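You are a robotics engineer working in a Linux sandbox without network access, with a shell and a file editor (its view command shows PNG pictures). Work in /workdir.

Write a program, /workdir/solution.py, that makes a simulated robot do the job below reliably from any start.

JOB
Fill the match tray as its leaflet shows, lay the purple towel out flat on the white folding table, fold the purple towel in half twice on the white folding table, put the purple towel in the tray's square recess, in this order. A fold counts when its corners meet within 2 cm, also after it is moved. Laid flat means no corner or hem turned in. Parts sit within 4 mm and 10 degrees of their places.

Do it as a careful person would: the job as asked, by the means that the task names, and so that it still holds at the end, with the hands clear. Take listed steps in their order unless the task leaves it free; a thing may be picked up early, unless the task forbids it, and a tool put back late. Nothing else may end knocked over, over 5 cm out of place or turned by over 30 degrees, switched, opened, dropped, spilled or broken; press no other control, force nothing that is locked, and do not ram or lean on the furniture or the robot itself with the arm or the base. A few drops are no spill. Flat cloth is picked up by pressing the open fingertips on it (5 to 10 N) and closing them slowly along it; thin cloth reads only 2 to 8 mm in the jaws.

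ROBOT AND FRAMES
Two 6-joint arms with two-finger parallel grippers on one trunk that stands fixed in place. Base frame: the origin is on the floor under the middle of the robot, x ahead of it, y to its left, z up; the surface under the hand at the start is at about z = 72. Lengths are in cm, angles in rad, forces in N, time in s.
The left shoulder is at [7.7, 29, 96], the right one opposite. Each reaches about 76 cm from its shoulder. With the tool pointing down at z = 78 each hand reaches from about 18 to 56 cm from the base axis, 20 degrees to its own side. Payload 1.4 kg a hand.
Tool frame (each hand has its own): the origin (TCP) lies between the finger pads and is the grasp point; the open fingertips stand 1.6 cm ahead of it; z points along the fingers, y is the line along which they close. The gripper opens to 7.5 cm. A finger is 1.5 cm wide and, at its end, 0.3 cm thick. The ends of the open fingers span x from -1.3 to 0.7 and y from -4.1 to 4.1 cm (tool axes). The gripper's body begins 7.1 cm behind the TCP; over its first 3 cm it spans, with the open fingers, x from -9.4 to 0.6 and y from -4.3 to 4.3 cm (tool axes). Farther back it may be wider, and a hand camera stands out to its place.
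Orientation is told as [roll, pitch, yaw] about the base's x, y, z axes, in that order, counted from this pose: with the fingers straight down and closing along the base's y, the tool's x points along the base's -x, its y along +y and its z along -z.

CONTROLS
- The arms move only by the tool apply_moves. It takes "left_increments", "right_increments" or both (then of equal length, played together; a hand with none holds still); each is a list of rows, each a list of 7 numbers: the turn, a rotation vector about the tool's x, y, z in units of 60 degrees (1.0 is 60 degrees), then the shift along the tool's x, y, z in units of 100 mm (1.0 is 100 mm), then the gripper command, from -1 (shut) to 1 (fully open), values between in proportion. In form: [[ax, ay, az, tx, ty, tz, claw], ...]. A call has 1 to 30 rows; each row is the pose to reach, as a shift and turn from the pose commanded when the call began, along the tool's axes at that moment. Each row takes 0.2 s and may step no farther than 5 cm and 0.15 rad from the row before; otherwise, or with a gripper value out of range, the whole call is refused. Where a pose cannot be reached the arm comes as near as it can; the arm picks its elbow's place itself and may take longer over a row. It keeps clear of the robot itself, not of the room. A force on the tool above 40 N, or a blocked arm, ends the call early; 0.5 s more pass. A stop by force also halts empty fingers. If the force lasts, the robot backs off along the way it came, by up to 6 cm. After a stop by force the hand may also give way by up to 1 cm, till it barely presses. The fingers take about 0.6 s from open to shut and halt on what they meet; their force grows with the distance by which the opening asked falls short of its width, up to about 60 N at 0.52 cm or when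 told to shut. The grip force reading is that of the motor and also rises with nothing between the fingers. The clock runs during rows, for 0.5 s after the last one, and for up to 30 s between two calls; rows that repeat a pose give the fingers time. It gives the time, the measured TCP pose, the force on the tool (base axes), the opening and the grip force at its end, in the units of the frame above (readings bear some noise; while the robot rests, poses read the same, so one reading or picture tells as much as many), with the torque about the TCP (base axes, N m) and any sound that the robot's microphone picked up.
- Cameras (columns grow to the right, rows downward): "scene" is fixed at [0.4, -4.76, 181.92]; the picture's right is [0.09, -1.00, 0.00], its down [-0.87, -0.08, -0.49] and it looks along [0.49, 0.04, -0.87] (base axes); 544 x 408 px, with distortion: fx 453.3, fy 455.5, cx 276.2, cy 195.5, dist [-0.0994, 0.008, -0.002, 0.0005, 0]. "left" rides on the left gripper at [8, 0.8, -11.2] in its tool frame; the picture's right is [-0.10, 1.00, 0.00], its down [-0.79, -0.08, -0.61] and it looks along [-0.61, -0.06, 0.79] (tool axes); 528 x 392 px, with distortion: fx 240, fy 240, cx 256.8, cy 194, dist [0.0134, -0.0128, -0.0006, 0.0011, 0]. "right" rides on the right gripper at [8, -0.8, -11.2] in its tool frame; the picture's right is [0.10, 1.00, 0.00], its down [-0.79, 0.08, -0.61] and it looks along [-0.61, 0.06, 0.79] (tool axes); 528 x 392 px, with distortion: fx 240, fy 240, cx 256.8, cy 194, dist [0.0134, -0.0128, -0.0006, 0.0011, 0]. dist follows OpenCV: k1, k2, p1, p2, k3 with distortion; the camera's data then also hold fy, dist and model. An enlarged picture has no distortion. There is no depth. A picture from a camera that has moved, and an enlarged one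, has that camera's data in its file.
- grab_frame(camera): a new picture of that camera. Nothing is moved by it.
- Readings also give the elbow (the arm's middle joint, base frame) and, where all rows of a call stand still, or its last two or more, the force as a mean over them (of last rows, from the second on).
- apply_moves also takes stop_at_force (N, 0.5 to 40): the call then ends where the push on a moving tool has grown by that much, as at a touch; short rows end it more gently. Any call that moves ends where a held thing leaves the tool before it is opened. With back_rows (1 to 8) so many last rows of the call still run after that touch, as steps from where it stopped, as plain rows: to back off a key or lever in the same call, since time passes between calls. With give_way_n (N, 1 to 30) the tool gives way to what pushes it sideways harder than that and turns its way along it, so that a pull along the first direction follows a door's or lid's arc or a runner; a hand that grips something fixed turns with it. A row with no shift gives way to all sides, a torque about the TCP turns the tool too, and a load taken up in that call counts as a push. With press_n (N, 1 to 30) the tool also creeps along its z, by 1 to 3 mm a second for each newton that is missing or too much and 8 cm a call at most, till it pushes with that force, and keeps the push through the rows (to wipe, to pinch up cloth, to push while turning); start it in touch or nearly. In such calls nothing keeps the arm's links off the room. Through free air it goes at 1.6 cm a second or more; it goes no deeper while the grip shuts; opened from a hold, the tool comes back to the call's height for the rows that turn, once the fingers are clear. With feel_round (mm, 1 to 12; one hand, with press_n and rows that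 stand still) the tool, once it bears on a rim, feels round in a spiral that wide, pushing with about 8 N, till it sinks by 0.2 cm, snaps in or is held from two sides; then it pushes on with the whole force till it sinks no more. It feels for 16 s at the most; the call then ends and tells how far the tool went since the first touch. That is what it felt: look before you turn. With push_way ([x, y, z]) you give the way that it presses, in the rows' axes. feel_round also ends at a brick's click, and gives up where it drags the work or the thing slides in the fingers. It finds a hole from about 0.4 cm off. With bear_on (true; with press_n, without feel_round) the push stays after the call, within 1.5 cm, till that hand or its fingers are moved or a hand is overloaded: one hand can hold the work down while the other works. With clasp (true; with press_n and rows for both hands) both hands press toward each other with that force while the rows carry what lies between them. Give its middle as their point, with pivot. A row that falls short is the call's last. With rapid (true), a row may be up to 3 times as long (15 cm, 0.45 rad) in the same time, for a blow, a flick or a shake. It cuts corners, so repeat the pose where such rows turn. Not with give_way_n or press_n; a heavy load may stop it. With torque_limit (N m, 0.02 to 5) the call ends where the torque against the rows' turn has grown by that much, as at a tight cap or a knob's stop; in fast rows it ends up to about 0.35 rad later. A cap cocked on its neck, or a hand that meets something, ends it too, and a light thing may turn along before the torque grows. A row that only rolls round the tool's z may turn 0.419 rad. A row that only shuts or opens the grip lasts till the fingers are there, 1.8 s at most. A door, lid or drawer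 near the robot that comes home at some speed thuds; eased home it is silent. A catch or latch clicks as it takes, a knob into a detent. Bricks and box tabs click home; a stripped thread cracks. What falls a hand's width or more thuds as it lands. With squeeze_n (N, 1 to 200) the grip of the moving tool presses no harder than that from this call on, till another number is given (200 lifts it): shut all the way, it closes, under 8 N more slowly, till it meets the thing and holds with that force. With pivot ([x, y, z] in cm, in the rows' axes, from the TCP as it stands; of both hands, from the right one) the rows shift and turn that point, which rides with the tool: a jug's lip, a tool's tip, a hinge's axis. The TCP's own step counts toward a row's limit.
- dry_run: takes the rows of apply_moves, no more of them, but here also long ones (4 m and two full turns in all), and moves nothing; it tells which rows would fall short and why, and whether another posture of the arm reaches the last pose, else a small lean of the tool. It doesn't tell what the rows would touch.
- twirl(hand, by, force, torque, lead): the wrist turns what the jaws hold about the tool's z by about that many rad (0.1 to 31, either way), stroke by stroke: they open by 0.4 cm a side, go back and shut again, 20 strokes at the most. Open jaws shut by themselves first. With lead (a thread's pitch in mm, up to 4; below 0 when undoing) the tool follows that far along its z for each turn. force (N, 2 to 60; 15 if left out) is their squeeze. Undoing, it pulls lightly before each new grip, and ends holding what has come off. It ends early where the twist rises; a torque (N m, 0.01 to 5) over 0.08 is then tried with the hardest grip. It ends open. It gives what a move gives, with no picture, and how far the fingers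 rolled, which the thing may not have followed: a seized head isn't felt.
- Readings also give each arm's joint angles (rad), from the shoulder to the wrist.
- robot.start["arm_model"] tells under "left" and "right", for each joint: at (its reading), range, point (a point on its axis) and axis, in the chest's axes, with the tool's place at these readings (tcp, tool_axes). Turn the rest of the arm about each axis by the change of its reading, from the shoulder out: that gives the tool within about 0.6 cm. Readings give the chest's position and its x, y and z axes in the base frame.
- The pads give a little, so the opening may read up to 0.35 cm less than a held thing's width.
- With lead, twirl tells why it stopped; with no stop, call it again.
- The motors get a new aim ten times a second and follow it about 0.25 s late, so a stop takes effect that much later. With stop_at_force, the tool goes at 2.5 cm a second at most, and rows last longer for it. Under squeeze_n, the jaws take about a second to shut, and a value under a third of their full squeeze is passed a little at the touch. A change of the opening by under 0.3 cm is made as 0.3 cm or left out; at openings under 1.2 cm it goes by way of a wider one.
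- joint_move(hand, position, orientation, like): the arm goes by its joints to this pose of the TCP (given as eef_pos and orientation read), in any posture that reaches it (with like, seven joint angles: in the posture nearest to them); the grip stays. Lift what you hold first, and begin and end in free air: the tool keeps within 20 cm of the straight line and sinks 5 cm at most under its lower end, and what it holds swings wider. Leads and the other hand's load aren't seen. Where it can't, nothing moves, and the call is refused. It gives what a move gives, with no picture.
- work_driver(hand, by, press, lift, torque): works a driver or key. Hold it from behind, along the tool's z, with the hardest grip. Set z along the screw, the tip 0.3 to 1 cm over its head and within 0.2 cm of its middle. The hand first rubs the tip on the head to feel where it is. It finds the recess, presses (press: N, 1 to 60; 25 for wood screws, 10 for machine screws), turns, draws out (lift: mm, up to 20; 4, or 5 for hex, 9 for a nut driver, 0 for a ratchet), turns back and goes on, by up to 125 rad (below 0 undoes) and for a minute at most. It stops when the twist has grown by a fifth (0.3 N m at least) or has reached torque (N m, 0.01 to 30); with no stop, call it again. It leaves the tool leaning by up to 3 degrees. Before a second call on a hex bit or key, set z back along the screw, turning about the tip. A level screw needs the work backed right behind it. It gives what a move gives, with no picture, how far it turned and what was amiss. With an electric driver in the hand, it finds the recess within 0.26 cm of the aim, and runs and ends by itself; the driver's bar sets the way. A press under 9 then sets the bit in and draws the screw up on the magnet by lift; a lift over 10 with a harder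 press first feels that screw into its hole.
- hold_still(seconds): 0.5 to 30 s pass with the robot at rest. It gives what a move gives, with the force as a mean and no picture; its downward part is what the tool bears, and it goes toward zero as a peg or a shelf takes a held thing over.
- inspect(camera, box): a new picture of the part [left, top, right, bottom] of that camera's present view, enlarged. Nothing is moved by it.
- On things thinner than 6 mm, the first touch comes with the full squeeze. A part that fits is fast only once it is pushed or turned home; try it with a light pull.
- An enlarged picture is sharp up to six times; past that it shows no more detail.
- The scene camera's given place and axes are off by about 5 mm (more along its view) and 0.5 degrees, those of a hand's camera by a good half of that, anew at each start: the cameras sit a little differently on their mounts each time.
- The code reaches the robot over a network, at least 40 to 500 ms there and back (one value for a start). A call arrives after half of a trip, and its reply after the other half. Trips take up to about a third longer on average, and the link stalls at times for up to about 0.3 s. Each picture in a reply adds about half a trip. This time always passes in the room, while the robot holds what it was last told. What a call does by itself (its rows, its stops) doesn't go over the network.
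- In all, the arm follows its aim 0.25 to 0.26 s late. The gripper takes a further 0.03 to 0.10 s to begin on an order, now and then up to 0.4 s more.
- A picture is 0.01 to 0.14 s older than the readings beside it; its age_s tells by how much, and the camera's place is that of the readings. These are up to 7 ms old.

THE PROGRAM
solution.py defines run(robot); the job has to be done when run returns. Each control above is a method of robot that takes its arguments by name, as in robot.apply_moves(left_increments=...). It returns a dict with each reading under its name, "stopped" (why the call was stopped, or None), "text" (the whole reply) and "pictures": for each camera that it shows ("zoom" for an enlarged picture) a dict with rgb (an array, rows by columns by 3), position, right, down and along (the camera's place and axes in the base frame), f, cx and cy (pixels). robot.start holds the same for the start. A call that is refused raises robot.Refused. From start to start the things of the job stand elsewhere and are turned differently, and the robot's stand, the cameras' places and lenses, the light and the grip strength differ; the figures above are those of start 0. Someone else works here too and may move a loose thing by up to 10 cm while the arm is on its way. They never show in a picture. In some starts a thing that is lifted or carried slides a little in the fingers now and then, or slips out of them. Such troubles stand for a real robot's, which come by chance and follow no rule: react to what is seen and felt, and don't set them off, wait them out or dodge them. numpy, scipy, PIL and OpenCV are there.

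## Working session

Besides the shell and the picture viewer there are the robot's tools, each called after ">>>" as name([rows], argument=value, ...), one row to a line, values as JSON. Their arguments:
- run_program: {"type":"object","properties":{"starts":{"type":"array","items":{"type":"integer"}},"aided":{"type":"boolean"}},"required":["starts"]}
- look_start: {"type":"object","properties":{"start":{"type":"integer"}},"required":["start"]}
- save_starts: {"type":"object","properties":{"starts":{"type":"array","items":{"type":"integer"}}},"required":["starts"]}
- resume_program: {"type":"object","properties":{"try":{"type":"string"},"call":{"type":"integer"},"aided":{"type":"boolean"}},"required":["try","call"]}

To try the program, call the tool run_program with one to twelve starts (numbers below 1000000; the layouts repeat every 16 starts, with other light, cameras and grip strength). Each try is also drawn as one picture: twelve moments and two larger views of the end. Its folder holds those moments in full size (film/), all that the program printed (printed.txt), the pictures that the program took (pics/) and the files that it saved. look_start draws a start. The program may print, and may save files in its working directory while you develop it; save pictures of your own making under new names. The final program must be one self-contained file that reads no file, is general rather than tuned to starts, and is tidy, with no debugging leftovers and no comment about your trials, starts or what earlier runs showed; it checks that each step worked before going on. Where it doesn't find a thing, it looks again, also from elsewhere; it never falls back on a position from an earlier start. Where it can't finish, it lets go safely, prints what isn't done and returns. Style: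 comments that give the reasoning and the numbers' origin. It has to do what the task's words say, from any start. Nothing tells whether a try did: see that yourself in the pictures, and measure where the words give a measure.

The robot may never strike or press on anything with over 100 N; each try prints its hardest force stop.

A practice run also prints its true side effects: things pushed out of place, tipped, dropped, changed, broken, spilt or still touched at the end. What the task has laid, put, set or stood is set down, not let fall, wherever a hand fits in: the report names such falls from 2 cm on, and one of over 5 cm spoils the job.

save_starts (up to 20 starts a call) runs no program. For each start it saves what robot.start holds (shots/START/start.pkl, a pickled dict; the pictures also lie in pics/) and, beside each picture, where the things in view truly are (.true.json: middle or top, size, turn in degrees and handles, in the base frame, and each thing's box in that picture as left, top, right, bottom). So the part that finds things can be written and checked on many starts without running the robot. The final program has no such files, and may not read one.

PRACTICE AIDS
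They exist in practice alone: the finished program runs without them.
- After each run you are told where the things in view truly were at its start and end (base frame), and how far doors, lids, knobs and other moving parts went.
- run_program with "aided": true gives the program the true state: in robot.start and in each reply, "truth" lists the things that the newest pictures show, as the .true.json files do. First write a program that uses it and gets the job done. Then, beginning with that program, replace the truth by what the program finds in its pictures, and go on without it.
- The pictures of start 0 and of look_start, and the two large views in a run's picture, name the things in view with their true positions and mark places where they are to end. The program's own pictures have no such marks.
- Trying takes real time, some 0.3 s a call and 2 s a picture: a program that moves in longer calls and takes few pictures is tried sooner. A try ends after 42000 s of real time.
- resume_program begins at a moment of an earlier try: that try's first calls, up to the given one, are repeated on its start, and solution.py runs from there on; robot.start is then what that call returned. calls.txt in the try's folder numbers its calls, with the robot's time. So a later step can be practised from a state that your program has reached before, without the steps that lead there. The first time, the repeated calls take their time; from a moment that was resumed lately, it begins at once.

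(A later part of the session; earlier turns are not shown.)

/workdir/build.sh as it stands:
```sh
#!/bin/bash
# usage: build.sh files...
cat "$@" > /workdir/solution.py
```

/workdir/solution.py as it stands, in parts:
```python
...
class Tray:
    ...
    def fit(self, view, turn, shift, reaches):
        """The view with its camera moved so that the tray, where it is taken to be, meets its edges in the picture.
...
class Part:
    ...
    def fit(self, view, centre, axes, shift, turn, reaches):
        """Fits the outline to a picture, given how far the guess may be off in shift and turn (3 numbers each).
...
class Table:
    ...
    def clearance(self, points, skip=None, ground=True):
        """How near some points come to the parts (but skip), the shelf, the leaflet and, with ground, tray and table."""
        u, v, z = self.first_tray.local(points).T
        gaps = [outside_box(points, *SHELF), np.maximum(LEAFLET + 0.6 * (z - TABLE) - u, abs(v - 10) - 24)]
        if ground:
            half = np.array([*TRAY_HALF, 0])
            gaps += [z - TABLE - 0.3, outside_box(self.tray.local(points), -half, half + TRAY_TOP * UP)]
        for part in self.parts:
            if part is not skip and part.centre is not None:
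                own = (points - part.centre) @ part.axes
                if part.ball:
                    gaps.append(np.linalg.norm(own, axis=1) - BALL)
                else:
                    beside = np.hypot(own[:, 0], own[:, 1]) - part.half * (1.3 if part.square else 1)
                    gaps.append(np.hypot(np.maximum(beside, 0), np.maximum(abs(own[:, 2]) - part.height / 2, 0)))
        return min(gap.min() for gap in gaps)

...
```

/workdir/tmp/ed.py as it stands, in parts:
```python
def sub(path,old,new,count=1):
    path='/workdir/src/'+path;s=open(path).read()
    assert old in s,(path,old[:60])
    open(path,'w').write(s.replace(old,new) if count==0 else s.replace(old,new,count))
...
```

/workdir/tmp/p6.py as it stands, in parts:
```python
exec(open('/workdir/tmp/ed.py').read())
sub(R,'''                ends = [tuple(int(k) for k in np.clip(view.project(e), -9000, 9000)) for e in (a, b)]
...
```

```bash
cd /workdir; cat src/60_outline.py src/70_cloth.py
```

```text
# ---------------------------------------------------------------------------------------------- seeing the towel

TOWEL, LAYER = 25.8, 0.55   # the towel's side and thickness, measured in pictures


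def cross(a, b):
    return a[..., 0] * b[..., 1] - a[..., 1] * b[..., 0]


def line_through(points):
    """The best line through points in the plane: its middle, its way from first to last, and their scatter about it."""
    middle = points.mean(0)
    _, spread, axes = np.linalg.svd(points - middle, full_matrices=False)
    return middle, axes[0] * np.sign(axes[0] @ (points[-1] - points[0])), spread[1] / math.sqrt(len(points))


def square_about(middle, half, yaw=0.0, count=2):
    """A grid of count by count points that fills a level square."""
    shares = np.linspace(-half, half, count)
    return middle + np.array([(x, y, 0) for x in shares for y in shares]) @ rot([0, 0, yaw]).T


def towel_middle(view):
    """The middle of the largest purple patch in a picture, as a list of one point or of none."""
    chart = Chart((10, -70), (85, 80), 0.5)
    mask = (chart.draw(view, purple(view), TABLE + 1.0) > 0.5).astype(np.uint8)
    blobs = cv2.findContours(mask, cv2.RETR_EXTERNAL, cv2.CHAIN_APPROX_SIMPLE)[0]
    area, middle = max(map(hull_area, blobs), key=lambda blob: blob[0], default=(0, None))
    return [at(chart.places(middle), TABLE)] if area * chart.cell ** 2 > 25 else []


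class Outline:
    """The towel's footprint around middle: points 1 mm apart, counter-clockwise, and which of them are in plain sight."""

    def __init__(self, views, middle, half, layers=1):
        chart, self.ground = Chart(middle - half, middle + half, 0.07), middle[2]
        cloth = unseen = 1.0
        # A place lies under the cloth if its foot and its top look purple in every picture that shows them.
        # That leaves out the cloth's sides, and much of what a heap hides behind itself.
        levels = self.ground + 0.05, self.ground + layers * LAYER
        for view in views:
            tint, hidden = purple(view), cv2.dilate(view.hidden, np.ones((5, 5), np.uint8)).astype(np.float32)
            blind = np.maximum(*(chart.draw(view, hidden, z, 1.0) for z in levels))
            cloth = np.minimum(cloth, np.maximum(blind, np.minimum(*(chart.draw(view, tint, z) for z in levels))))
            unseen = np.minimum(unseen, blind)
        unseen[[0, -1]] = unseen[:, [0, -1]] = 1
        mask = ((cloth > 0.5) & (unseen < 0.5)).astype(np.uint8)
        contours = cv2.findContours(mask, cv2.RETR_EXTERNAL, cv2.CHAIN_APPROX_NONE)[0]
        contour = max(contours, key=cv2.contourArea, default=np.zeros((1, 1, 2), np.int32))
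        rough = gaussian_filter1d(chart.places(contour[:, 0]), 1.0, axis=0, mode='wrap')
        way = np.r_[0, np.linalg.norm(np.diff(rough, axis=0), axis=1).cumsum()]
        self.points = np.array([np.interp(np.arange(0, way[-1] + 0.05, 0.1), way, k) for k in rough.T]).T
        self.seen = sample(cv2.dilate(unseen, np.ones((5, 5), np.uint8)), chart.pixels(self.points)) == 0
        self.area, self.middle = cv2.contourArea(contour) * chart.cell ** 2, at(self.points.mean(0), self.ground)
        tangents = np.roll(self.points, -3, 0) - np.roll(self.points, 3, 0)
        self.normals = tangents[:, ::-1] * [1, -1] / np.maximum(np.linalg.norm(tangents, axis=1, keepdims=True), 1e-6)

    def rim(self, point, outward):
        """How far beyond a point lies the edge that faces outward; None if none is seen within 2.5 cm."""
        offsets = self.points - point[:2]
        beyond = offsets @ outward[:2]
        near = self.seen & (abs(cross(offsets, outward)) < 0.6) & (abs(beyond) < 2.5) & (self.normals @ outward[:2] > 0.7)
        return float(np.median(beyond[near])) if near.sum() > 3 else None

    def locate(self, point, sides):
        """Finds a corner or a place on a hem again near where it is expected, given which ways its edges face; or None."""
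        for back in 3.0, 1.4:
            steps = []
            for side in sides:
                steps.append(self.rim(point - back * (sum(sides) - side), side))
                point = point + (steps[-1] or 0.0) * side
        return None if None in steps else point

    def oblong(self):
        """The corners of the straight-sided figure that the towel makes, counter-clockwise; None if it makes none.

        A corner that is turned in by 2 cm each way leaves the figure's corner 1.4 cm outside the cloth.
        """
        if self.area < 80:
            return None
        box = cv2.boxPoints(cv2.minAreaRect(self.points.astype(np.float32))).astype(float)
        box = box[::int(np.sign(cross(box[1] - box[0], box[2] - box[1])))]
        lines = []
        for a, b in zip(box, np.roll(box, -1, 0)):
            share = (self.points - a) @ (b - a) / norm(b - a) ** 2
            own = self.seen & (abs(share - 0.5) < 0.42) & (cross(self.normals, unit(b - a)) > 0.7)
            if own.sum() < 3 * norm(b - a):
                return None
            lines.append(line_through(self.points[own]))
        corners = np.array([a + u * cross(b - a, v) / cross(u, v)
                            for (a, u, _), (b, v, _) in zip(lines, lines[1:] + lines[:1])])
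        self.missing = np.linalg.norm(self.points[:, None] - corners, axis=-1).min(0).max()
        self.wavy = max(line[2] for line in lines)
        return np.c_[corners, np.full(4, self.ground)] if self.missing < 1.15 and self.wavy < 0.4 else None

    def tips(self):
        """Where the outline comes to a point, as {index: (likeness to one of the towel's corners, place, sides)}.

        Folds make such points too, but theirs are rounded, or are not square.
        """
        points, count, found = self.points, len(self.points), {}
        before, after = (np.roll(points, k, 0) - points for k in (9, -9))
        angle = np.arctan2(cross(after, before), (after * before).sum(1)) % (2 * math.pi)
        for i in np.flatnonzero((angle == minimum_filter1d(angle, 25, mode='wrap')) & (angle < 150 * DEG)):
            legs = [(i + sign * np.arange(3, 17)) % count for sign in (1, -1)]
            if self.seen[np.r_[i, legs[0][:8], legs[1][:8]]].all():
                (a, u, bent_a), (b, v, bent_b) = (line_through(points[leg]) for leg in legs)
                blunt = norm(a + u * cross(b - a, v) / max(cross(u, v), 0.2) - points[i])
                askew = math.asin(np.clip(u @ v, -1, 1))
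                likeness = math.exp(-(askew / (18 * DEG)) ** 2 - (blunt / 0.25) ** 2 - ((bent_a + bent_b) / 0.06) ** 2)
                found[i] = likeness, at(points[i], self.ground), [toward(heading(-u - v) + k * math.pi / 4) for k in (1, -1)]
        return found

    def hem(self, start, sense):
        """For how many points the outline runs straight from one of them, forward (sense 1) or backward (-1)."""
        run = self.points[(start + sense * np.arange(round(10 * TOWEL) + 15)) % len(self.points)] - self.points[start]
        # A hem that lies flat bows by 3 percent at most.
        return next((n - 5 for n in range(30, len(run), 5)
                     if abs(cross(run[:n], unit(run[n]))).max() > 0.3 + 0.002 * n), len(run))


# ----------------------------------------------------------------------------------------------- handling cloth

# How far inside the rim the inner finger presses, by the number of layers. Bent up into the jaws, each layer of a
# stack falls 0.5 to 0.9 cm short of the one above, so a thick stack needs a deeper bite.
BITE = {1: 2.5, 2: 3.5, 4: 4.3}
BESIDE = 0.6        # the outer finger comes down this far outside the rim
SQUASHED = 0.38     # what one layer reads in the shut jaws
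PRESS = 6.5         # N; the task asks for 5 to 10
HOVER = 6.0         # from this height a hand's camera sees 2.5 cm past the place where the fingers will come down


class Mishap(Exception):
    """The cloth was not caught or has slipped, or an arm was stopped while holding it."""


def pad(R):
    """The point, in the tool's axes, where the shut fingertips meet the table."""
    return np.array([0.1 + 0.55 * np.clip(-R[2, 0] / 0.15, -1, 1), 0.0, TIP])


def tip_pose(arm, point, R):
    R = arm.eased(point - R @ pad(R), R)
    return point - R @ pad(R), R


def tip_of(arm):
    p, R, _ = arm.pose
    return p + R @ pad(R)


def has_cloth(arm):
    return arm.opening == 0 and arm.gap > 0.4 * SQUASHED


class Grasp:
    """A place to pinch: a corner or a spot on a hem, with the ways that the edges face there.

    With aside, the fingers take the first of a corner's edges that far from the corner.
    """

    def __init__(self, point, sides, layers=1, aside=0.0):
        self.point, self.sides, self.layers, self.aside = point, sides, layers, aside
        self.inward = -unit(sides[0] if aside else sum(sides))
        self.yaw = heading(self.inward) + math.pi / 2       # of a hand that closes straight across the rim
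        self.wide, self.shut = BITE[layers] + BESIDE, layers * SQUASHED

    def pose(self, R, opening, lift=0.0):
        """The tool's pose with the inner fingertip on the cloth, given the hand's axes with level jaws.

        On a stack the hand rolls, so that the outer fingertip still reaches the table and gets under the last layer.
        """
        sign = np.sign(R[:, 1] @ self.inward) or 1.0
        way, rise = sign * R[:, 1], (self.layers - 1) * 1.1 * LAYER
        rolled = rot(math.asin(rise / max(opening, rise + 1.3)) * np.cross(way, UP)) @ R
        # Jaws that are askew to a corner's diagonal still have to cross it inside the cloth.
        shift = (-self.aside * self.sides[1] if self.aside
                 else 1.7 * (len(self.sides) - 1) * (self.inward - (self.inward @ way) * way))
        inner = self.point + shift + BITE[self.layers] * way + (rise + 0.3 + lift) * UP
        return inner - rolled @ (pad(R) + [0, sign * opening / 2, 0]), rolled

    def held(self, R):
        """The shut fingertips' place and the tool's axes."""
        p, rolled = self.pose(R, self.shut)
        return p + rolled @ pad(rolled), rolled

    def stances(self, table, arm, yaw, freedom):
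        """The hand's axes with which an arm can pinch here, within freedom (degrees) of a yaw: (cost, axes), best first."""
        body, result = gripper_points(arm, self.wide), []
        upper = body[:, 2] < -1.2
        for turn, tilt in itertools.product(range(-freedom, freedom + 1, 10), (-15, -7, 2, 10, 18, 25, 31, 37, 43)):
            R = attitude(yaw + turn * DEG, tilt * DEG)
            poses = [self.pose(R, self.wide), self.pose(R, self.shut), self.pose(R, self.wide, HOVER)]
            slack = min(arm.slack(*pose) for pose in poses)
            if slack > 0.05:
                points = np.concatenate([p + body @ axes.T for p, axes in poses])
                room = min(table.clearance(points, None, False), table.clearance(points[np.tile(upper, 3)]) + 0.5)
                if room > 0.6:
                    result.append((abs(turn) / 25 + abs(tilt - 10) / 25 + 2 * max(0, 0.25 - slack) + max(0, 1.2 - room), R))
        return sorted(result, key=lambda stance: stance[0])

    def found_by(self, rig, arm):
        """The same grasp, measured again by a hand that is over it; None if that hand doesn't see it there."""
        outline = Outline([rig.look(arm, [self.point], 6.0)], self.point, 7.0, self.layers)
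        point = outline.locate(self.point, self.sides)
        return None if point is None else Grasp(point, self.sides, self.layers, self.aside)


def apart(poses, margin):
    """Whether two arms in these poses, {arm: (place, axes)}, keep that far from each other."""
    if len(poses) < 2:
        return True
    clouds = []
    for arm, (p, R) in poses.items():
        joints = skeleton(arm.side, arm.joints(p, R)[0])[0] + arm.shift
        clouds.append(np.r_[np.linspace(joints[1], joints[2], 6), joints[3:4], p + gripper_points(arm, 3.0) @ R.T])
    radii = np.where(np.arange(len(clouds[0])) < 7, 5.0, 0.0)     # the forearm and the wrist are 10 cm thick
    return (cdist(*clouds) - radii - radii[:, None]).min() > margin


def joint_stance(table, grasps, yaws, freedom):
    """The cheapest axes for one or two hands to pinch at once, as (cost, {arm: axes}); or None."""
    options = itertools.product(*(grasp.stances(table, arm, yaws[arm], freedom) for arm, grasp in grasps.items()))
    for option in sorted(options, key=lambda option: sum(cost for cost, _ in option))[:900]:
        axes = {arm: R for arm, (_, R) in zip(grasps, option)}
        if apart({arm: grasp.pose(axes[arm], grasp.shut) for arm, grasp in grasps.items()}, 3.0):
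            return sum(cost for cost, _ in option), axes
    return None


def transfers(table, starts, ends, freedom, leeway, mirrored=False):
    """Ways to pinch the cloth at starts and lay it down at ends, each {arm: Grasp}: (cost, first axes, last axes).

    The hands turn as the cloth does, within leeway (degrees). In a fold, mirrored, it passes under the other finger.
    """
    result = []
    for flips in itertools.product((0, math.pi), repeat=len(starts)):
        first = joint_stance(table, starts, {arm: starts[arm].yaw + flip for arm, flip in zip(starts, flips)}, freedom)
        if first:
            askew = {arm: wrap(hand_yaw(R) - starts[arm].yaw) for arm, R in first[1].items()}
            yaws = {arm: ends[arm].yaw + (math.pi - askew[arm] if mirrored else askew[arm]) for arm in starts}
            last = joint_stance(table, ends, yaws, leeway)
            if last:
                result.append((first[0] + 0.6 * last[0], first[1], last[1]))
    return sorted(result, key=lambda transfer: transfer[0])


def blend(R0, R1, t):
    return R0 @ rot(t * rotvec(R0.T @ R1))


def follow(rig, curve, rows, start=0.0, end=1.0):
    """Takes the fingertips that hold the cloth along curve(t) -> {arm: (point, axes)}."""
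    stops = [curve(start + t * (end - start)) for t in ease(np.arange(1, rows + 1) / rows)]
    paths = {arm: [(*tip_pose(arm, *stop[arm]), 0.0) for stop in stops] for arm in stops[0]}
    if rig.move(paths, touching=True) or not all(map(has_cloth, paths)):
        raise Mishap


def in_step(stops, step):
    """Rows that take several arms to their stops, {arm: (place, axes, opening)}, in the same time."""
    count = max(len(arm.path(stop, step=step)) for arm, stop in stops.items())
    return {arm: arm.path(stop, step=step, rows=count) for arm, stop in stops.items()}


def pinch(rig, grasps, axes):
    """Hovers, looks, presses the open fingertips on the cloth and closes them slowly. Returns the grasps as found.

    The inner finger stays where it is and the outer one sweeps the rim up against it, so the towel isn't dragged.
    """
    rig.park(*(arm for arm in rig.arms.values() if arm not in grasps))
    for arm, grasp in grasps.items():
        rig.renew(arm)
        if rig.move({arm: rig.over(arm, *grasp.pose(axes[arm], grasp.wide, HOVER), grasp.wide)}):
            raise Mishap
    grasps = {arm: grasp.found_by(rig, arm) for arm, grasp in grasps.items()}
    if None in grasps.values():
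        raise Mishap

    def pressing(arm, opening, force):
        return arm.pushing(*grasps[arm].pose(axes[arm], max(opening, grasps[arm].shut)), -force * UP) + (opening,)

    for lift, step in (1.0, 1.6), (0.3, 0.4):
        rig.move(in_step({arm: (*grasp.pose(axes[arm], grasp.wide, lift), grasp.wide) for arm, grasp in grasps.items()},
                         step), touching=True)
    grasp = next(iter(grasps.values()))
    force, last = PRESS + 0.6 * (grasp.layers - 1), max(1.3, grasp.shut + 0.4)
    # The gripper takes steps of 3 mm or more only, and none under 1.2 cm but the last.
    openings = [*np.linspace(grasp.wide, last, int((grasp.wide - last) / 0.33) + 1), 0.0, 0.0, 0.0]
    if rig.move({arm: [pressing(arm, grasp.wide, share * force) for share in (0, 0.35, 0.7, 1, 1)]
                 + [pressing(arm, opening, force) for opening in openings] for arm in grasps}, True, squeeze_n=200):
        raise Mishap
    return grasps


def release(rig, arms, opening=3.0):
    """Opens the jaws, so that the rim in them unrolls, and lifts the hands off."""
    rig.grip({arm: opening for arm in arms})
    rig.move(in_step({arm: tip_pose(arm, tip_of(arm) + HOVER * UP, arm.pose[1]) + (opening,) for arm in arms}, 1.5))
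```

```bash
cd /workdir; cat src/80_towel.py; cat src/dev2.py tmp/hooks.py tmp/e8.py tmp/e5.py
```

```text
# ------------------------------------------------------------------------------------------ the towel's three steps

HANG = 25.5     # fingertips this high over the table hold the towel by two corners just clear of it
SPAN = 22.9     # between the fingertips when a hem is taut between its two pinched corners
# Where a corner comes to lie when the jaws let go of it at the end of a fold: so far beyond the fingertips, and so
# far out to its side. It is the cloth in the jaws, unrolled, and was measured in pictures.
FIRST_FLOP, SECOND_FLOP = (3.1, 1.3), 4.0
# In the second fold the inner layer takes the shorter way and ends pi * LAYER = 1.7 cm past the outer one. So the
# first fold sets its upper layer this far toward the end that stays, which turns it a little.
SHEAR = 0.5
ASIDE = {2: 3.5, 4: 4.0}    # a stack is pinched this far from its loose corners, so that they can't stray


class Figure:
    """The towel lying as an oblong, with the axes ahead and left that are nearest to the robot's own."""

    def __init__(self, corners):
        self.middle = corners.mean(0)
        edges = np.roll(corners, -1, 0) - corners
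        self.ahead = max((unit(k * (edges[i] - edges[i + 2])) for i in (0, 1) for k in (1, -1)), key=lambda way: way[0])
        self.left = np.cross(UP, self.ahead)
        self.corners = {(i, j): corners[(corners @ (i * self.ahead + j * self.left)).argmax()]
                        for i in (1, -1) for j in (1, -1)}
        self.depths = [norm(self.corners[1, j] - self.corners[-1, j]) for j in (1, -1)]
        self.widths = [norm(self.corners[i, 1] - self.corners[i, -1]) for i in (1, -1)]

    @staticmethod
    def upright(middle, half, yaw):
        return Figure(square_about(middle, half, yaw)[[0, 2, 3, 1]])

    def grasp(self, i, j, layers=1):
        """The far (i = 1) or near (-1), left (j = 1) or right (-1) corner; a stack is taken by the side edge there."""
        return Grasp(self.corners[i, j], [j * self.left, i * self.ahead], layers, ASIDE.get(layers, 0.0))

    def shows(self, folds):
        """Whether its size is that of the towel after so many folds. A fold that is 2 cm off adds 1 cm to the half."""
        whole, half = (TOWEL - 1.4, TOWEL + 2.0), (TOWEL / 2 - 1.3, TOWEL / 2 + 1.6)
        return all(low < size < high for sizes, (low, high) in
                   ((self.depths, half if folds else whole), (self.widths, half if folds == 2 else whole)) for size in sizes)


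class Towel:
    """The work on the towel. folds tells how far it has got: None, 0 (laid flat), 1 or 2."""

    def __init__(self, table):
        self.table, self.rig = table, table.rig
        self.hands = dict(zip(self.rig.arms.values(), (1, -1)))     # each arm's own side
        self.middle, self.folds, self.tried = table.tray.point(10, 30, TABLE), None, []
        self.site = self.find_site()

    def find_site(self):
        """The place for the flat towel: on bare table, clear of the shelf, each corner in easy reach of its arm."""
        table, rig = self.table, self.rig
        area = table.tray.point(0, 44, TABLE)
        views = list(itertools.islice(table.views_of(area, 42), 1))
        rig.park(*self.hands, clear=square_about(area, 16))
        chart, room = bare_table(rig.look(), *views, towel_too=True)

        def cost(site):
            points = square_about(at(site, TABLE), TOWEL / 2, site[2], 9)
            reach = max(norm(points[i, :2] - SHOULDER[side][:2]) for i, side in ((80, 'left'), (72, 'right')))
            return (3 * max(0, 2.5 - sample(room, chart.pixels(points)).min()) + 0.3 * max(0, reach - 54)
                    + 2 * max(0, reach - 61) + max(0, 26.5 - points[:, 0].min()) + 3 * abs(site[2])
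                    + max(0, table.first_tray.local(points)[:, 0].max() + 5 - LEAFLET))

        x, y, yaw = min(itertools.product(range(36, 48), range(-10, 36), np.arange(-40, 41, 8) * DEG), key=cost)
        return Figure.upright(np.array([x, y, TABLE]), TOWEL / 2, yaw)

    def see(self):
        """The towel's outline, from the first camera that shows all of it well, or else from all of them together."""
        table, rig, layers = self.table, self.rig, 2 ** (self.folds or 0)
        rig.park(*self.hands, clear=square_about(self.middle, 16))
        found = towel_middle(rig.look())
        for arm in self.hands:
            found = found or search_with_hand(rig, arm, towel_middle)
        if not found:
            raise Trouble('the towel was not found')
        views = []
        for view in itertools.chain([rig.look(None, square_about(found[0], 17), 2.0)], table.views_of(found[0], 40, 20)):
            view.hidden = table.covered(view, table.parts)
            views.append(view)
            outline = Outline([view], found[0], 28, layers)
            steep = unit(view.c - found[0])[2] > 0.85
            if outline.seen.all() and outline.area > 80 and (steep or outline.oblong() is not None):
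                break
        else:
            outline = Outline(views, found[0], 28, layers)
        self.middle = outline.middle
        return outline

    # ---- laying it flat

    def holds_for(self, outline):
        """Pairs of grasps by which the towel may open out, and last single ones, the most promising first.

        Best are two corners with a straight hem between them, then a corner and the other end of what shows of its
        hem. Either leaves the two trailing corners free for the next round. What was held last time comes later.
        """
        tips = outline.tips()
        grasps = {i: Grasp(place, sides) for i, (_, place, sides) in tips.items()}
        count, options = len(outline.points), []
        for i, (likeness, *_) in tips.items():
            options.append((0.05 * likeness, [grasps[i]]))
            for j in tips:
                between = grasps[j].point - grasps[i].point
                if i < j and 12 < norm(between) < TOWEL + 1.5:
                    # Neighbouring corners have the cloth to one side of them; a hold across the middle leaves it doubled.
                    aside = min(1.0, abs(cross(unit(between), outline.middle - grasps[i].point)) / 4)
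                    options.append((0.6 * (likeness + 0.1) * (tips[j][0] + 0.1) * aside ** 2, [grasps[i], grasps[j]]))
            for sense in 1, -1:
                run = outline.hem(i, sense)
                end = min(tips, key=lambda j: abs(sense * (j - i) % count - run))
                if run > 220 and abs(sense * (end - i) % count - run) < 25:
                    options.append((1.5 * math.sqrt((likeness + 0.05) * (tips[end][0] + 0.05)), [grasps[i], grasps[end]]))
                if run > 100:
                    spot = (i + sense * (run - 20)) % count
                    hem = Grasp(at(outline.points[spot], TABLE), [at(outline.normals[spot], 0)])
                    options.append((likeness * run / 350, [grasps[i], hem]))

        def promise(option):
            return option[0] * 0.6 ** sum(norm(grasp.point - old) < 4 for grasp in option[1] for old in self.tried)

        return [option[1] for option in sorted(options, key=promise, reverse=True)]

    def plan_spread(self, hold):
        """How the hands can take the towel by these grasps and lay it on the site, never turning it over; or None.

        Returns (cost, grasps, their first axes, the grasps at the end, their last axes, the way of the laying).
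        """
        site, options = self.site, []
        for arms in itertools.permutations(self.hands, len(hold)):
            starts = {arm: hold[arms.index(arm)] for arm in self.hands if arm in arms}
            left, right = (list(starts.values())[i].point for i in (0, -1))
            # Cloth on the robot's side of the hands is laid down outward, the hands ending at the far edge.
            i = -1 if cross(left - right, self.middle - right) < 0 else 1
            ends = {arm: site.grasp(i, self.hands[arm]) for arm in starts}
            # The hands may get no farther apart than they are. One that holds a hem takes all of the shortfall.
            on_hem = [arm for arm, grasp in starts.items() if len(grasp.sides) == 1]
            span = math.dist(*(grasp.point + BITE[1] * grasp.inward for grasp in (hold[0], hold[-1])))
            shortfall = max(0.0, SPAN + 1.6 * len(on_hem) - span) / len(on_hem or ends) * (len(ends) - 1)
            for arm in on_hem or ends:
                ends[arm] = Grasp(ends[arm].point - shortfall * self.hands[arm] * site.left, ends[arm].sides[len(on_hem):])
            for cost, first, last in transfers(self.table, starts, ends, 50, 90):
                curve = self.raising({arm: starts[arm].held(R) for arm, R in first.items()},
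                                     {arm: ends[arm].held(R) for arm, R in last.items()}, i * site.ahead)
                stops = [{arm: tip_pose(arm, *stop) for arm, stop in curve(t).items()} for t in np.linspace(0.15, 1, 7)]
                if all(apart(poses, 1.3) and all(arm.slack(*pose) > -0.02 for arm, pose in poses.items()) for poses in stops):
                    options.append((cost, starts, first, ends, last, i * site.ahead))
                    break
        return min(options, key=lambda option: option[0], default=None)

    @staticmethod
    def raising(starts, ends, way):
        """The curve from the pinches up to where the towel hangs, ready to be laid down along way to the ends."""
        (middle, across), (goal, onward) = (
            (np.mean(points, 0), (points[0] - points[-1]) * [1, 1, 0])
            for points in ([point for point, _ in stops.values()] for stops in (starts, ends)))
        # The laying is 31 cm long, so that it drags the towel's trailing edge straight; the shelf may cut it short.
        goal = goal - min(31.0, (goal[0] - 20.5) / max(way[0], 0.1)) * way
        turn = wrap(heading(onward) - heading(across))

        def curve(t):
            centre = at(middle + t * t * (goal - middle), middle[2] + (TABLE + HANG - middle[2]) * t * (2 - t))
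            return {arm: (centre + sign * (0.5 - 0.02 * t) * rot([0, 0, t * t * turn]) @ across,
                          blend(starts[arm][1], ends[arm][1], t)) for arm, sign in zip(starts, (1, -1))}

        return curve

    def spread(self, outline):
        """One round of laying flat: pinch, lift, pull taut, and lay the towel down, dragging it after the hands."""
        rig = self.rig
        plan = next(filter(None, map(self.plan_spread, self.holds_for(outline))), None)
        if plan is None:
            raise Trouble('no place on the towel could be reached')
        _, starts, first, ends, last, way = plan
        self.tried += [grasp.point for grasp in starts.values()]
        pinch(rig, starts, first)
        ends = {arm: ends[arm].held(R) for arm, R in last.items()}
        curve = self.raising({arm: (tip_of(arm), arm.pose[1]) for arm in starts}, ends, way)
        follow(rig, curve, 4, 0.0, 0.08)
        self.tried = []
        follow(rig, curve, 18, 0.08)
        top, goal = (np.mean([point for point, _ in stops.values()], 0) for stops in (curve(1.0), ends))

        def hands(centre, span):
            return {arm: (centre + self.hands[arm] * span / 2 * self.site.left, R) for arm, (_, R) in ends.items()}

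        span = asked = math.dist(*(tip_of(list(ends)[i]) for i in (0, -1)))
        # The arms are springs: once the cloth is taut they lag, and 8 mm of that is a pull of 2 to 4 N.
        while len(ends) == 2 and asked - span < 0.8 and asked < TOWEL + 2:
            asked += 1.3
            follow(rig, lambda t: hands(top, span + t * (asked - span)), 3)
            span = math.dist(*map(tip_of, ends))
        # The trailing edge first brushes the table, which flips a curled corner back before it can be caught under.
        follow(rig, lambda t: hands(at(top + min(1.0, t / 0.9) * (goal - top),
                                       TABLE + np.interp(t, (0, 0.3, 0.86, 1), (HANG, HANG - 5, 1.3, 0.6))), span), 26)
        self.tried, self.middle = [tip_of(arm) for arm in ends], self.site.middle
        release(rig, ends)

    # ---- folding it

    def fold(self, figure):
        """Folds the far half onto the near one with both hands, or then the left half onto the right one with one hand.

        Returns False if the arms can't do that where the towel lies.
        """
        rig, ahead, left = self.rig, figure.ahead, figure.left
        if self.folds == 0:
            starts, targets = ({arm: figure.grasp(i, j) for arm, j in self.hands.items()} for i in (1, -1))
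            aims = {arm: (FIRST_FLOP[0] + (1 - j) * SHEAR) * ahead - (j * FIRST_FLOP[1] + SHEAR) * left + 1.0 * UP
                    for arm, j in self.hands.items()}
        else:
            arm = rig.arms['left']
            starts, targets = {arm: figure.grasp(-1, 1, 2)}, {arm: figure.grasp(-1, -1, 2)}
            aims = {arm: ASIDE[2] * ahead + SECOND_FLOP * left + 1.8 * UP}
        ends = {arm: copy.copy(target) for arm, target in targets.items()}
        for arm, end in ends.items():
            end.point = end.point + 1.3 * (self.folds == 0) * ahead + end.layers * LAYER * UP
        ways = transfers(self.table, starts, ends, 20, 60 if self.folds == 0 else 20, mirrored=True)
        if not ways:
            return False
        _, first, last = ways[0]
        found = pinch(rig, starts, first)
        for arm, target in targets.items():
            target.point = target.point + found[arm].point - starts[arm].point
        held = {arm: (tip_of(arm), arm.pose[1], ends[arm].held(last[arm])[1]) for arm in starts}

        def arc(t):
            """Half an ellipse, a little lower than a circle about the crease so that the lower half isn't pulled."""
            share, stops = (1 - math.cos(math.pi * t)) / 2, {}
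            for arm, (start, R0, R1) in held.items():
                way = targets[arm].point + aims[arm] - start
                stops[arm] = start + share * way + 0.425 * norm(way) * math.sin(math.pi * t) * UP, blend(R0, R1, share)
            return stops

        follow(rig, arc, 4, 0.0, 0.1)
        follow(rig, arc, 16, 0.1, 0.8)
        targets.update({arm: target.found_by(rig, arm) or target for arm, target in targets.items()})
        follow(rig, arc, 8, 0.8)
        release(rig, held)
        self.folds += 1
        return True

    # ---- putting it in the tray

    def stow(self, figure):
        """Clamps all four layers beside their loose corners, and lays the packet in the recess, dragging it straight."""
        table, rig, arm = self.table, self.rig, self.rig.arms['right']
        pose = table.lookout(arm, table.tray.point(0, 0), 34)
        if pose:
            rig.go(arm, *pose, OPEN)
            table.update_tray(arm)
        tray, start, options = table.tray, figure.grasp(-1, -1, 4), []
        turn = rot([0, 0, wrap(tray.yaw - heading(figure.ahead), math.pi / 2)])
        # The recess leaves 3 cm all round the packet. Some of that is given up to keep the hand off the shelf.
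        for shift in 0.0, 0.8, 1.5, 2.0:
            end = Grasp(tray.point(RECESS_U + shift, -0.5, TRAY_FLOOR) + turn @ (start.point - figure.middle),
                        [turn @ side for side in start.sides], 4, start.aside)
            options += [(cost + 0.3 * shift, first[arm], last[arm], end)
                        for cost, first, last in transfers(table, {arm: start}, {arm: end}, 10, 10)]
        if not options:
            raise Trouble('the recess is out of reach')
        _, first, last, end = min(options, key=lambda option: option[0])
        pinch(rig, {arm: start}, {arm: first})
        origin, R0 = tip_of(arm), arm.pose[1]
        goal, R1 = end.held(last)
        # The packet hangs 10 cm below the fingertips, and has to pass over the balls.
        top = at(goal + 12 * end.inward, TABLE + 19)

        def crossing(t):
            return {arm: (at(origin + t * t * (top - origin), origin[2] + (top[2] - origin[2]) * min(1.0, 2 * t)),
                          blend(R0, R1, t * t))}

        follow(rig, crossing, 5, 0.0, 0.1)
        follow(rig, crossing, 22, 0.1)
        follow(rig, lambda t: {arm: (at(goal + np.interp(t, (0, 0.25, 0.9), (12, 12, 0)) * end.inward,
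                                        np.interp(t, (0, 0.25, 0.85, 1), (top[2], goal[2] + 9.5, goal[2] + 0.8, goal[2]))),
                                     R1)}, 24)
        # The pinch in reverse: the upper finger holds the stack while the lower one slides out from under it.
        rig.move({arm: [(*end.pose(last, opening, 0.1), opening) for opening in np.arange(end.shut + 0.5, end.wide + 0.6, 0.4)]},
                 touching=True)
        rig.move({arm: arm.path(end.pose(last, end.wide + 0.5, HOVER), step=1.5)})
        self.middle = tray.point(RECESS_U, 0, TRAY_FLOOR)

    def stowed(self):
        """Whether a hand's picture shows the packet inside the recess, no larger than it should be."""
        for view in self.table.views_of(self.middle, 30, 13):
            outline = Outline([self.table.measure_tray(view) or view], self.middle, 16, 4)
            if outline.area > 100 and outline.seen.mean() > 0.9:
                inside = self.table.tray.local(np.c_[outline.points, np.zeros(len(outline.points))])[:, :2] - (RECESS_U, 0)
                sizes = cv2.minAreaRect(outline.points.astype(np.float32))[1]
                return (abs(inside) < np.add(RECESS_HALF, 0.3)).all() and max(sizes) < TOWEL / 2 + 3
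        return False

    def put_down(self):
        """After a mishap: empty hands lift off, and what is still held is lowered onto the site and let go."""
        rig = self.rig
        holding = [arm for arm in self.hands if has_cloth(arm)]
        high = [arm for arm in holding if tip_of(arm)[2] > TABLE + 6]
        for arm in self.hands:
            if arm not in high and tip_of(arm)[2] < TABLE + 6:
                release(rig, [arm], max(3.0, arm.gap + 2))
        if high:
            rig.park(*(arm for arm in self.hands if arm not in high))
            step = self.site.middle - np.mean([tip_of(arm) for arm in high], 0)
            for share, z in (0.5, tip_of(high[0])[2]), (1.0, TABLE + 2.5):
                rig.move(in_step({arm: tip_pose(arm, at(tip_of(arm) + step / 2, z), arm.pose[1]) + (0.0,) for arm in high}, 2.0))
            release(rig, high, max(3.0, high[0].gap + 2))

    def work(self):
        """Looks, and does the next step that the towel's shape allows. A shape that is wrong is laid flat anew."""
        for _ in range(16):
            outline = self.see()
            corners = outline.oblong()
            figure = None if corners is None else Figure(corners)
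            self.folds = next((folds for folds in (self.folds or 0, 0) if figure and figure.shows(folds)), None)
            try:
                if self.folds == 2:
                    self.stow(figure)
                    if self.stowed():
                        return
                elif self.folds is None or not self.fold(figure):
                    self.folds = None
                    self.spread(outline)
            except Mishap:
                self.put_down()
        raise Trouble('the towel would not ' + ('lie flat' if self.folds is None else 'stay folded'))


# ---- development hooks (logging only)
import pickle as _pk, time as _tm, os as _os, sys as _sys, traceback as _tb
np.set_printoptions(precision=2, suppress=True, linewidth=190)
class D:
    t0=_tm.time(); n=0; truth={}; rig=None; time=0; tag=''; f=None
START=int(_os.getcwd().rsplit('start',1)[-1]) if 'start' in _os.getcwd() else -1
def log(*a):
    if D.f is None: D.f=open('dev.txt','a',buffering=1)
    print('[%6.1f %4d p%d]'%(D.time,_tm.time()-D.t0,D.n),*[round(float(x),3) if isinstance(x,(float,np.floating)) else x for x in a],file=D.f)
class _Spy:
    def __init__(s,robot):
        s._r=robot; s.start=robot.start; s.Refused=robot.Refused; s._note(robot.start)
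    def _note(s,r):
        D.time=r.get('time',D.time)
        for t in r.get('truth') or []: D.truth[t['name']]=t
        if r.get('stopped'): log('STOPPED',r['stopped'])
        D.last=r
        return r
    def __getattr__(s,k):
        f=getattr(s._r,k)
        return lambda **kw: s._note(f(**kw))
_init=Rig.__init__
def _i(self,robot):
    _init(self,_Spy(robot)); D.rig=self
Rig.__init__=_i
_look=Rig.look
def _l(self,arm=None,*a,**k):
    v=_look(self,arm,*a,**k)
    _os.makedirs('v',exist_ok=True)
    white=arm.white if arm else self.white
    d={k:x for k,x in v.__dict__.items() if k not in('rgb','hsv','smooth','hidden')}
    d.update(png=cv2.imencode('.png',np.round(v.rgb*white).astype('u1'))[1],hid=cv2.imencode('.png',v.hidden)[1],white=white,cam=arm.side if arm else 'scene',
             tag=D.tag or _sys._getframe(1).f_code.co_name,truth=dict(D.truth),time=D.time,
             arms={s:dict(read=x.read,offset=x.offset,shift=x.shift,eye=x.eye,eye_axes=x.eye_axes,gap=x.gap,opening=x.opening,force=x.force) for s,x in self.arms.items()})
    _pk.dump(d,open('v/%03d.pkl'%D.n,'wb')); v.number=D.n; D.n+=1
    return v
Rig.look=_l
NAMES={'white ball':'white match ball','red ball':'red match ball','yellow ball':'yellow match ball','blue chalk':'blue match chalk','green chalk':'green match chalk','timer':'sand shot timer','pick':'capped tip pick','shaper':'round tip shaper'}
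def spy(owner,name,fmt=None):
    f=owner[name] if isinstance(owner,dict) else getattr(owner,name)
    def g(*a,**k):
        try: r=f(*a,**k)
        except Exception as e:
            log(name,'RAISED',repr(e)); raise
        try: log(name,*(fmt(r,*a,**k) if fmt else [r]))
        except Exception as e: log(name,'fmt error',repr(e))
        return r
    if isinstance(owner,dict): owner[name]=g
    else: setattr(owner,name,g)
G=globals()
spy(Tray,'fit',lambda r,s,v,*a:['q',r[1],'dc',r[0].c-v.c,'dR',rotvec(r[0].R@v.R.T)/DEG])
spy(G,'fingertips',lambda r,rig,arm:[arm.side,r and (r[2]-r[0].project(r[1])).ravel()/r[0].scale(r[1][0])])
spy(G,'adjust',lambda r,rig,*a:['tray',r.centre,r.yaw/DEG,*[(a.offset/DEG,a.shift,a.eye) for a in rig.arms.values()]])
def _terr(part,c):
    t=D.truth.get(NAMES[part.name]); return None if t is None or c is None else np.array(c)-t['centre']
spy(G,'plan',lambda r,t,p:[p.name,'cost',r[0],r[1].side,'take yaw/tilt',heading(-r[2][:,0])/DEG,math.asin(r[2][2,0]*-1)/DEG,'seat' if r[4] is None else r[4],'put',heading(-r[3][:,0])/DEG,math.asin(r[3][2,0]*-1)/DEG])
spy(G,'close_look',lambda r,t,a,p:[r,p.centre,'vs truth',_terr(p,p.centre)])
spy(G,'take_part',lambda r,t,a,p,R:[r and r[0],'gap',a.gap])
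spy(G,'sight_seat',lambda r,t,a,p,h:['foot off',p.centre-p.height/2*p.axes[:,2]-r[0],'true',_trueoff(p)-p.height/2*(p.axes[:,2]-UP)-1.4*UP,'lean',p.axes[:2,2]/DEG])
spy(G,'seat_in_pocket',lambda r,t,a,p,h,*k:[r,'foot z',(a.pose[0]+a.pose[1]@h[0])[2]-p.height/2-TRAY_TOP,'F',a.force])
_move=Rig.move
def _m(self,paths,*a,**k):
    r=_move(self,paths,*a,**k);f=_sys._getframe(1)
    if f.f_code.co_name=='push':
        L=f.f_back.f_locals;log('      push',np.array([L['low'],L['aside'],UP])@(L['where']()-L['mouth']),'F',np.array([L['low'],L['aside'],UP])@L['arm'].force)
    return r
Rig.move=_m
spy(G,'check_seated',lambda r,t,a,p:[r,'true off',_trueoff(p),D.truth.get(NAMES[p.name],{}).get('tilt')])
spy(Table,'search',lambda r,t,w:[[(p.name,round(p.likeness,2),None if p.centre is None else round(norm(_terr(p,p.centre)[:2]),1) if _terr(p,p.centre) is not None else '?') for p in w]])
def _trueoff(p):
    T=D.truth.get('wooden match tray');t=D.truth.get(NAMES[p.name])
    return None if not(T and t) else np.array(t['centre'])-p.seat(Tray(*T['centre'][:2],(T['yaw']+90)*DEG))
_play=Rig.play
def _p(self,tracks,touching,options):
    r=_play(self,tracks,touching,options)
    if r: log('PLAY STOP',r,[(a.side,a.pose[0],t[-1][0]) for a,t in tracks.items()])
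    return r
Rig.play=_p
_pfit=Part.fit
def _pf(self,view,c,ax,*a):
    r=_pfit(self,view,c,ax,*a)
    if _sys._getframe(1).f_code.co_name not in('pale_sightings','<genexpr>'): log('   pfit',self.name,'q',r[2],'d',r[0]-c)
    return r
Part.fit=_pf

def tw(): return D.truth.get('purple towel',{})
def own(): return np.array(tw().get('own_corners',np.zeros((4,3))),float)
def tilt_of(R): return round(hand_yaw(R)/DEG),round(math.asin(-R[2,0])/DEG)
def spread4():
    o=own();return 'maxH %.2f max3 %.2f'%(max(norm((a-b)[:2]) for a in o for b in o),max(norm(a-b) for a in o for b in o))
def _see(r,s):
    c=r.oblong();f=c is not None and Figure(c);o=own()
    return ['folds',s.folds,'area %.0f seen %.2f miss %.2f wavy %.2f'%(r.area,r.seen.mean(),getattr(r,'missing',9),getattr(r,'wavy',9)),f and (np.array(f.depths),np.array(f.widths)),
            'err',f and np.array([np.linalg.norm((o-k)[:,:2],axis=1).min() for k in c]),'\n      TRUE open',tw().get('lies_open'),'top',tw().get('top_z'),o.tolist(),spread4()]
spy(Towel,'see',_see)
spy(Towel,'find_site',lambda r,s:[r.middle,heading(r.ahead)/DEG])
spy(Towel,'plan_spread',lambda r,s,h:[[(len(g.sides),g.point[:2]) for g in h],r and ['cost',round(float(r[0]),1),'way',r[5][0].round(1),[(a.side,tilt_of(r[2][a]),tilt_of(r[4][a])) for a in r[1]]]])
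spy(Grasp,'found_by',lambda r,s,rig,arm:[arm.side,s.point,r and r.point-s.point,'to true',r and (lambda d:d[np.linalg.norm(d[:,:2],axis=1).argmin()])(own()-r.point)])
spy(G,'pinch',lambda r,rig,g,ax:[[(a.side,tilt_of(ax[a]),'gap',round(a.gap,2),'tip',tip_of(a),'off',tip_of(a)-r[a].held(ax[a])[0],'F',a.force) for a in r]])
spy(G,'follow',lambda r,rig,curve,rows,start=0,end=1.:[rows,[(a.side[0],tip_of(a),'off',tip_of(a)-s[0],round(a.gap,2)) for a,s in curve(end).items()]])
spy(Towel,'fold');spy(Towel,'put_down');spy(Towel,'spread')
spy(Towel,'stowed',lambda r,s:[r,'END',s.table.tray.local(own()).round(1).tolist(),spread4(),'top',tw().get('top_z')])
_follow=follow
def follow(rig,curve,rows,start=0.,end=1.):
    _follow(rig,curve,rows,start,end)
    who=_sys._getframe(1).f_code.co_name
    if SHOTS and (who=='stow' or who=='fold' and end==1 or who=='spread' and rows in(18,26)):
        D.tag=who+' %d'%rows
        arms=list(curve(0))
        if who=='stow' or who=='fold': [rig.look(a,[tip_of(a)],8) for a in arms]
        if who!='fold' and rows>10: rig.look(None,[tip_of(a)-8*UP for a in arms],20)
        D.tag='';log('   own',own().tolist(),spread4())
SHOTS=True

def run(robot):
    rig=Rig(robot)
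    try:
        table=Table(rig,calibrate(rig))
        try:
            if START in CLOTH_ONLY: table.search(table.parts)
            else: fill_tray(table)
        except Trouble as e: log('FILL FAILED',e);print('fill:',e)
        towel=Towel(table)
        try: towel.work()
        finally:
            rig.park(*rig.arms.values());rig.look(None,table.tray.corners(),4)
        print('ok',spread4())
    except Exception as e:
        log(_tb.format_exc()); print('error',repr(e))
CLOTH_ONLY=(20,28,21)

def run(robot):
    rig=Rig(robot)
    try:
        tray=calibrate(rig)
        table=Table(rig,tray)
        fill_tray(table)
        rig.park(*rig.arms.values()); rig.look()
        print('ok')
    except Exception:
        log(_tb.format_exc()); print('error')
```

```bash
cd /workdir; cat tmp/ed.py; python3 - <<'E'
exec(open('tmp/ed.py').read())
sub(F,"""    if part.ball:
        centre, _, quality = part.fit(fitted,""","""    if part.ball:
        fitted.hidden = view.hidden
        centre, _, quality = part.fit(fitted,""")
E
./build.sh src/[1-5]0_*.py src/dev2.py tmp/e5.py; python3 -c "import ast;ast.parse(open('/workdir/solution.py').read())"
```

```text
def sub(path,old,new,count=1):
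    path='/workdir/src/'+path;s=open(path).read()
    assert old in s,(path,old[:60])
    open(path,'w').write(s.replace(old,new) if count==0 else s.replace(old,new,count))
def between(path,a,b,new):
    path='/workdir/src/'+path;s=open(path).read();i=s.index(a);j=s.index(b,i) if b else len(s)
    open(path,'w').write(s[:i]+new+s[j:])
B,R,T,P,F,C,M,DV='10_base.py','20_rig.py','30_tray.py','40_parts.py','50_fill.py','60_cloth.py','90_main.py','dev2.py'
```

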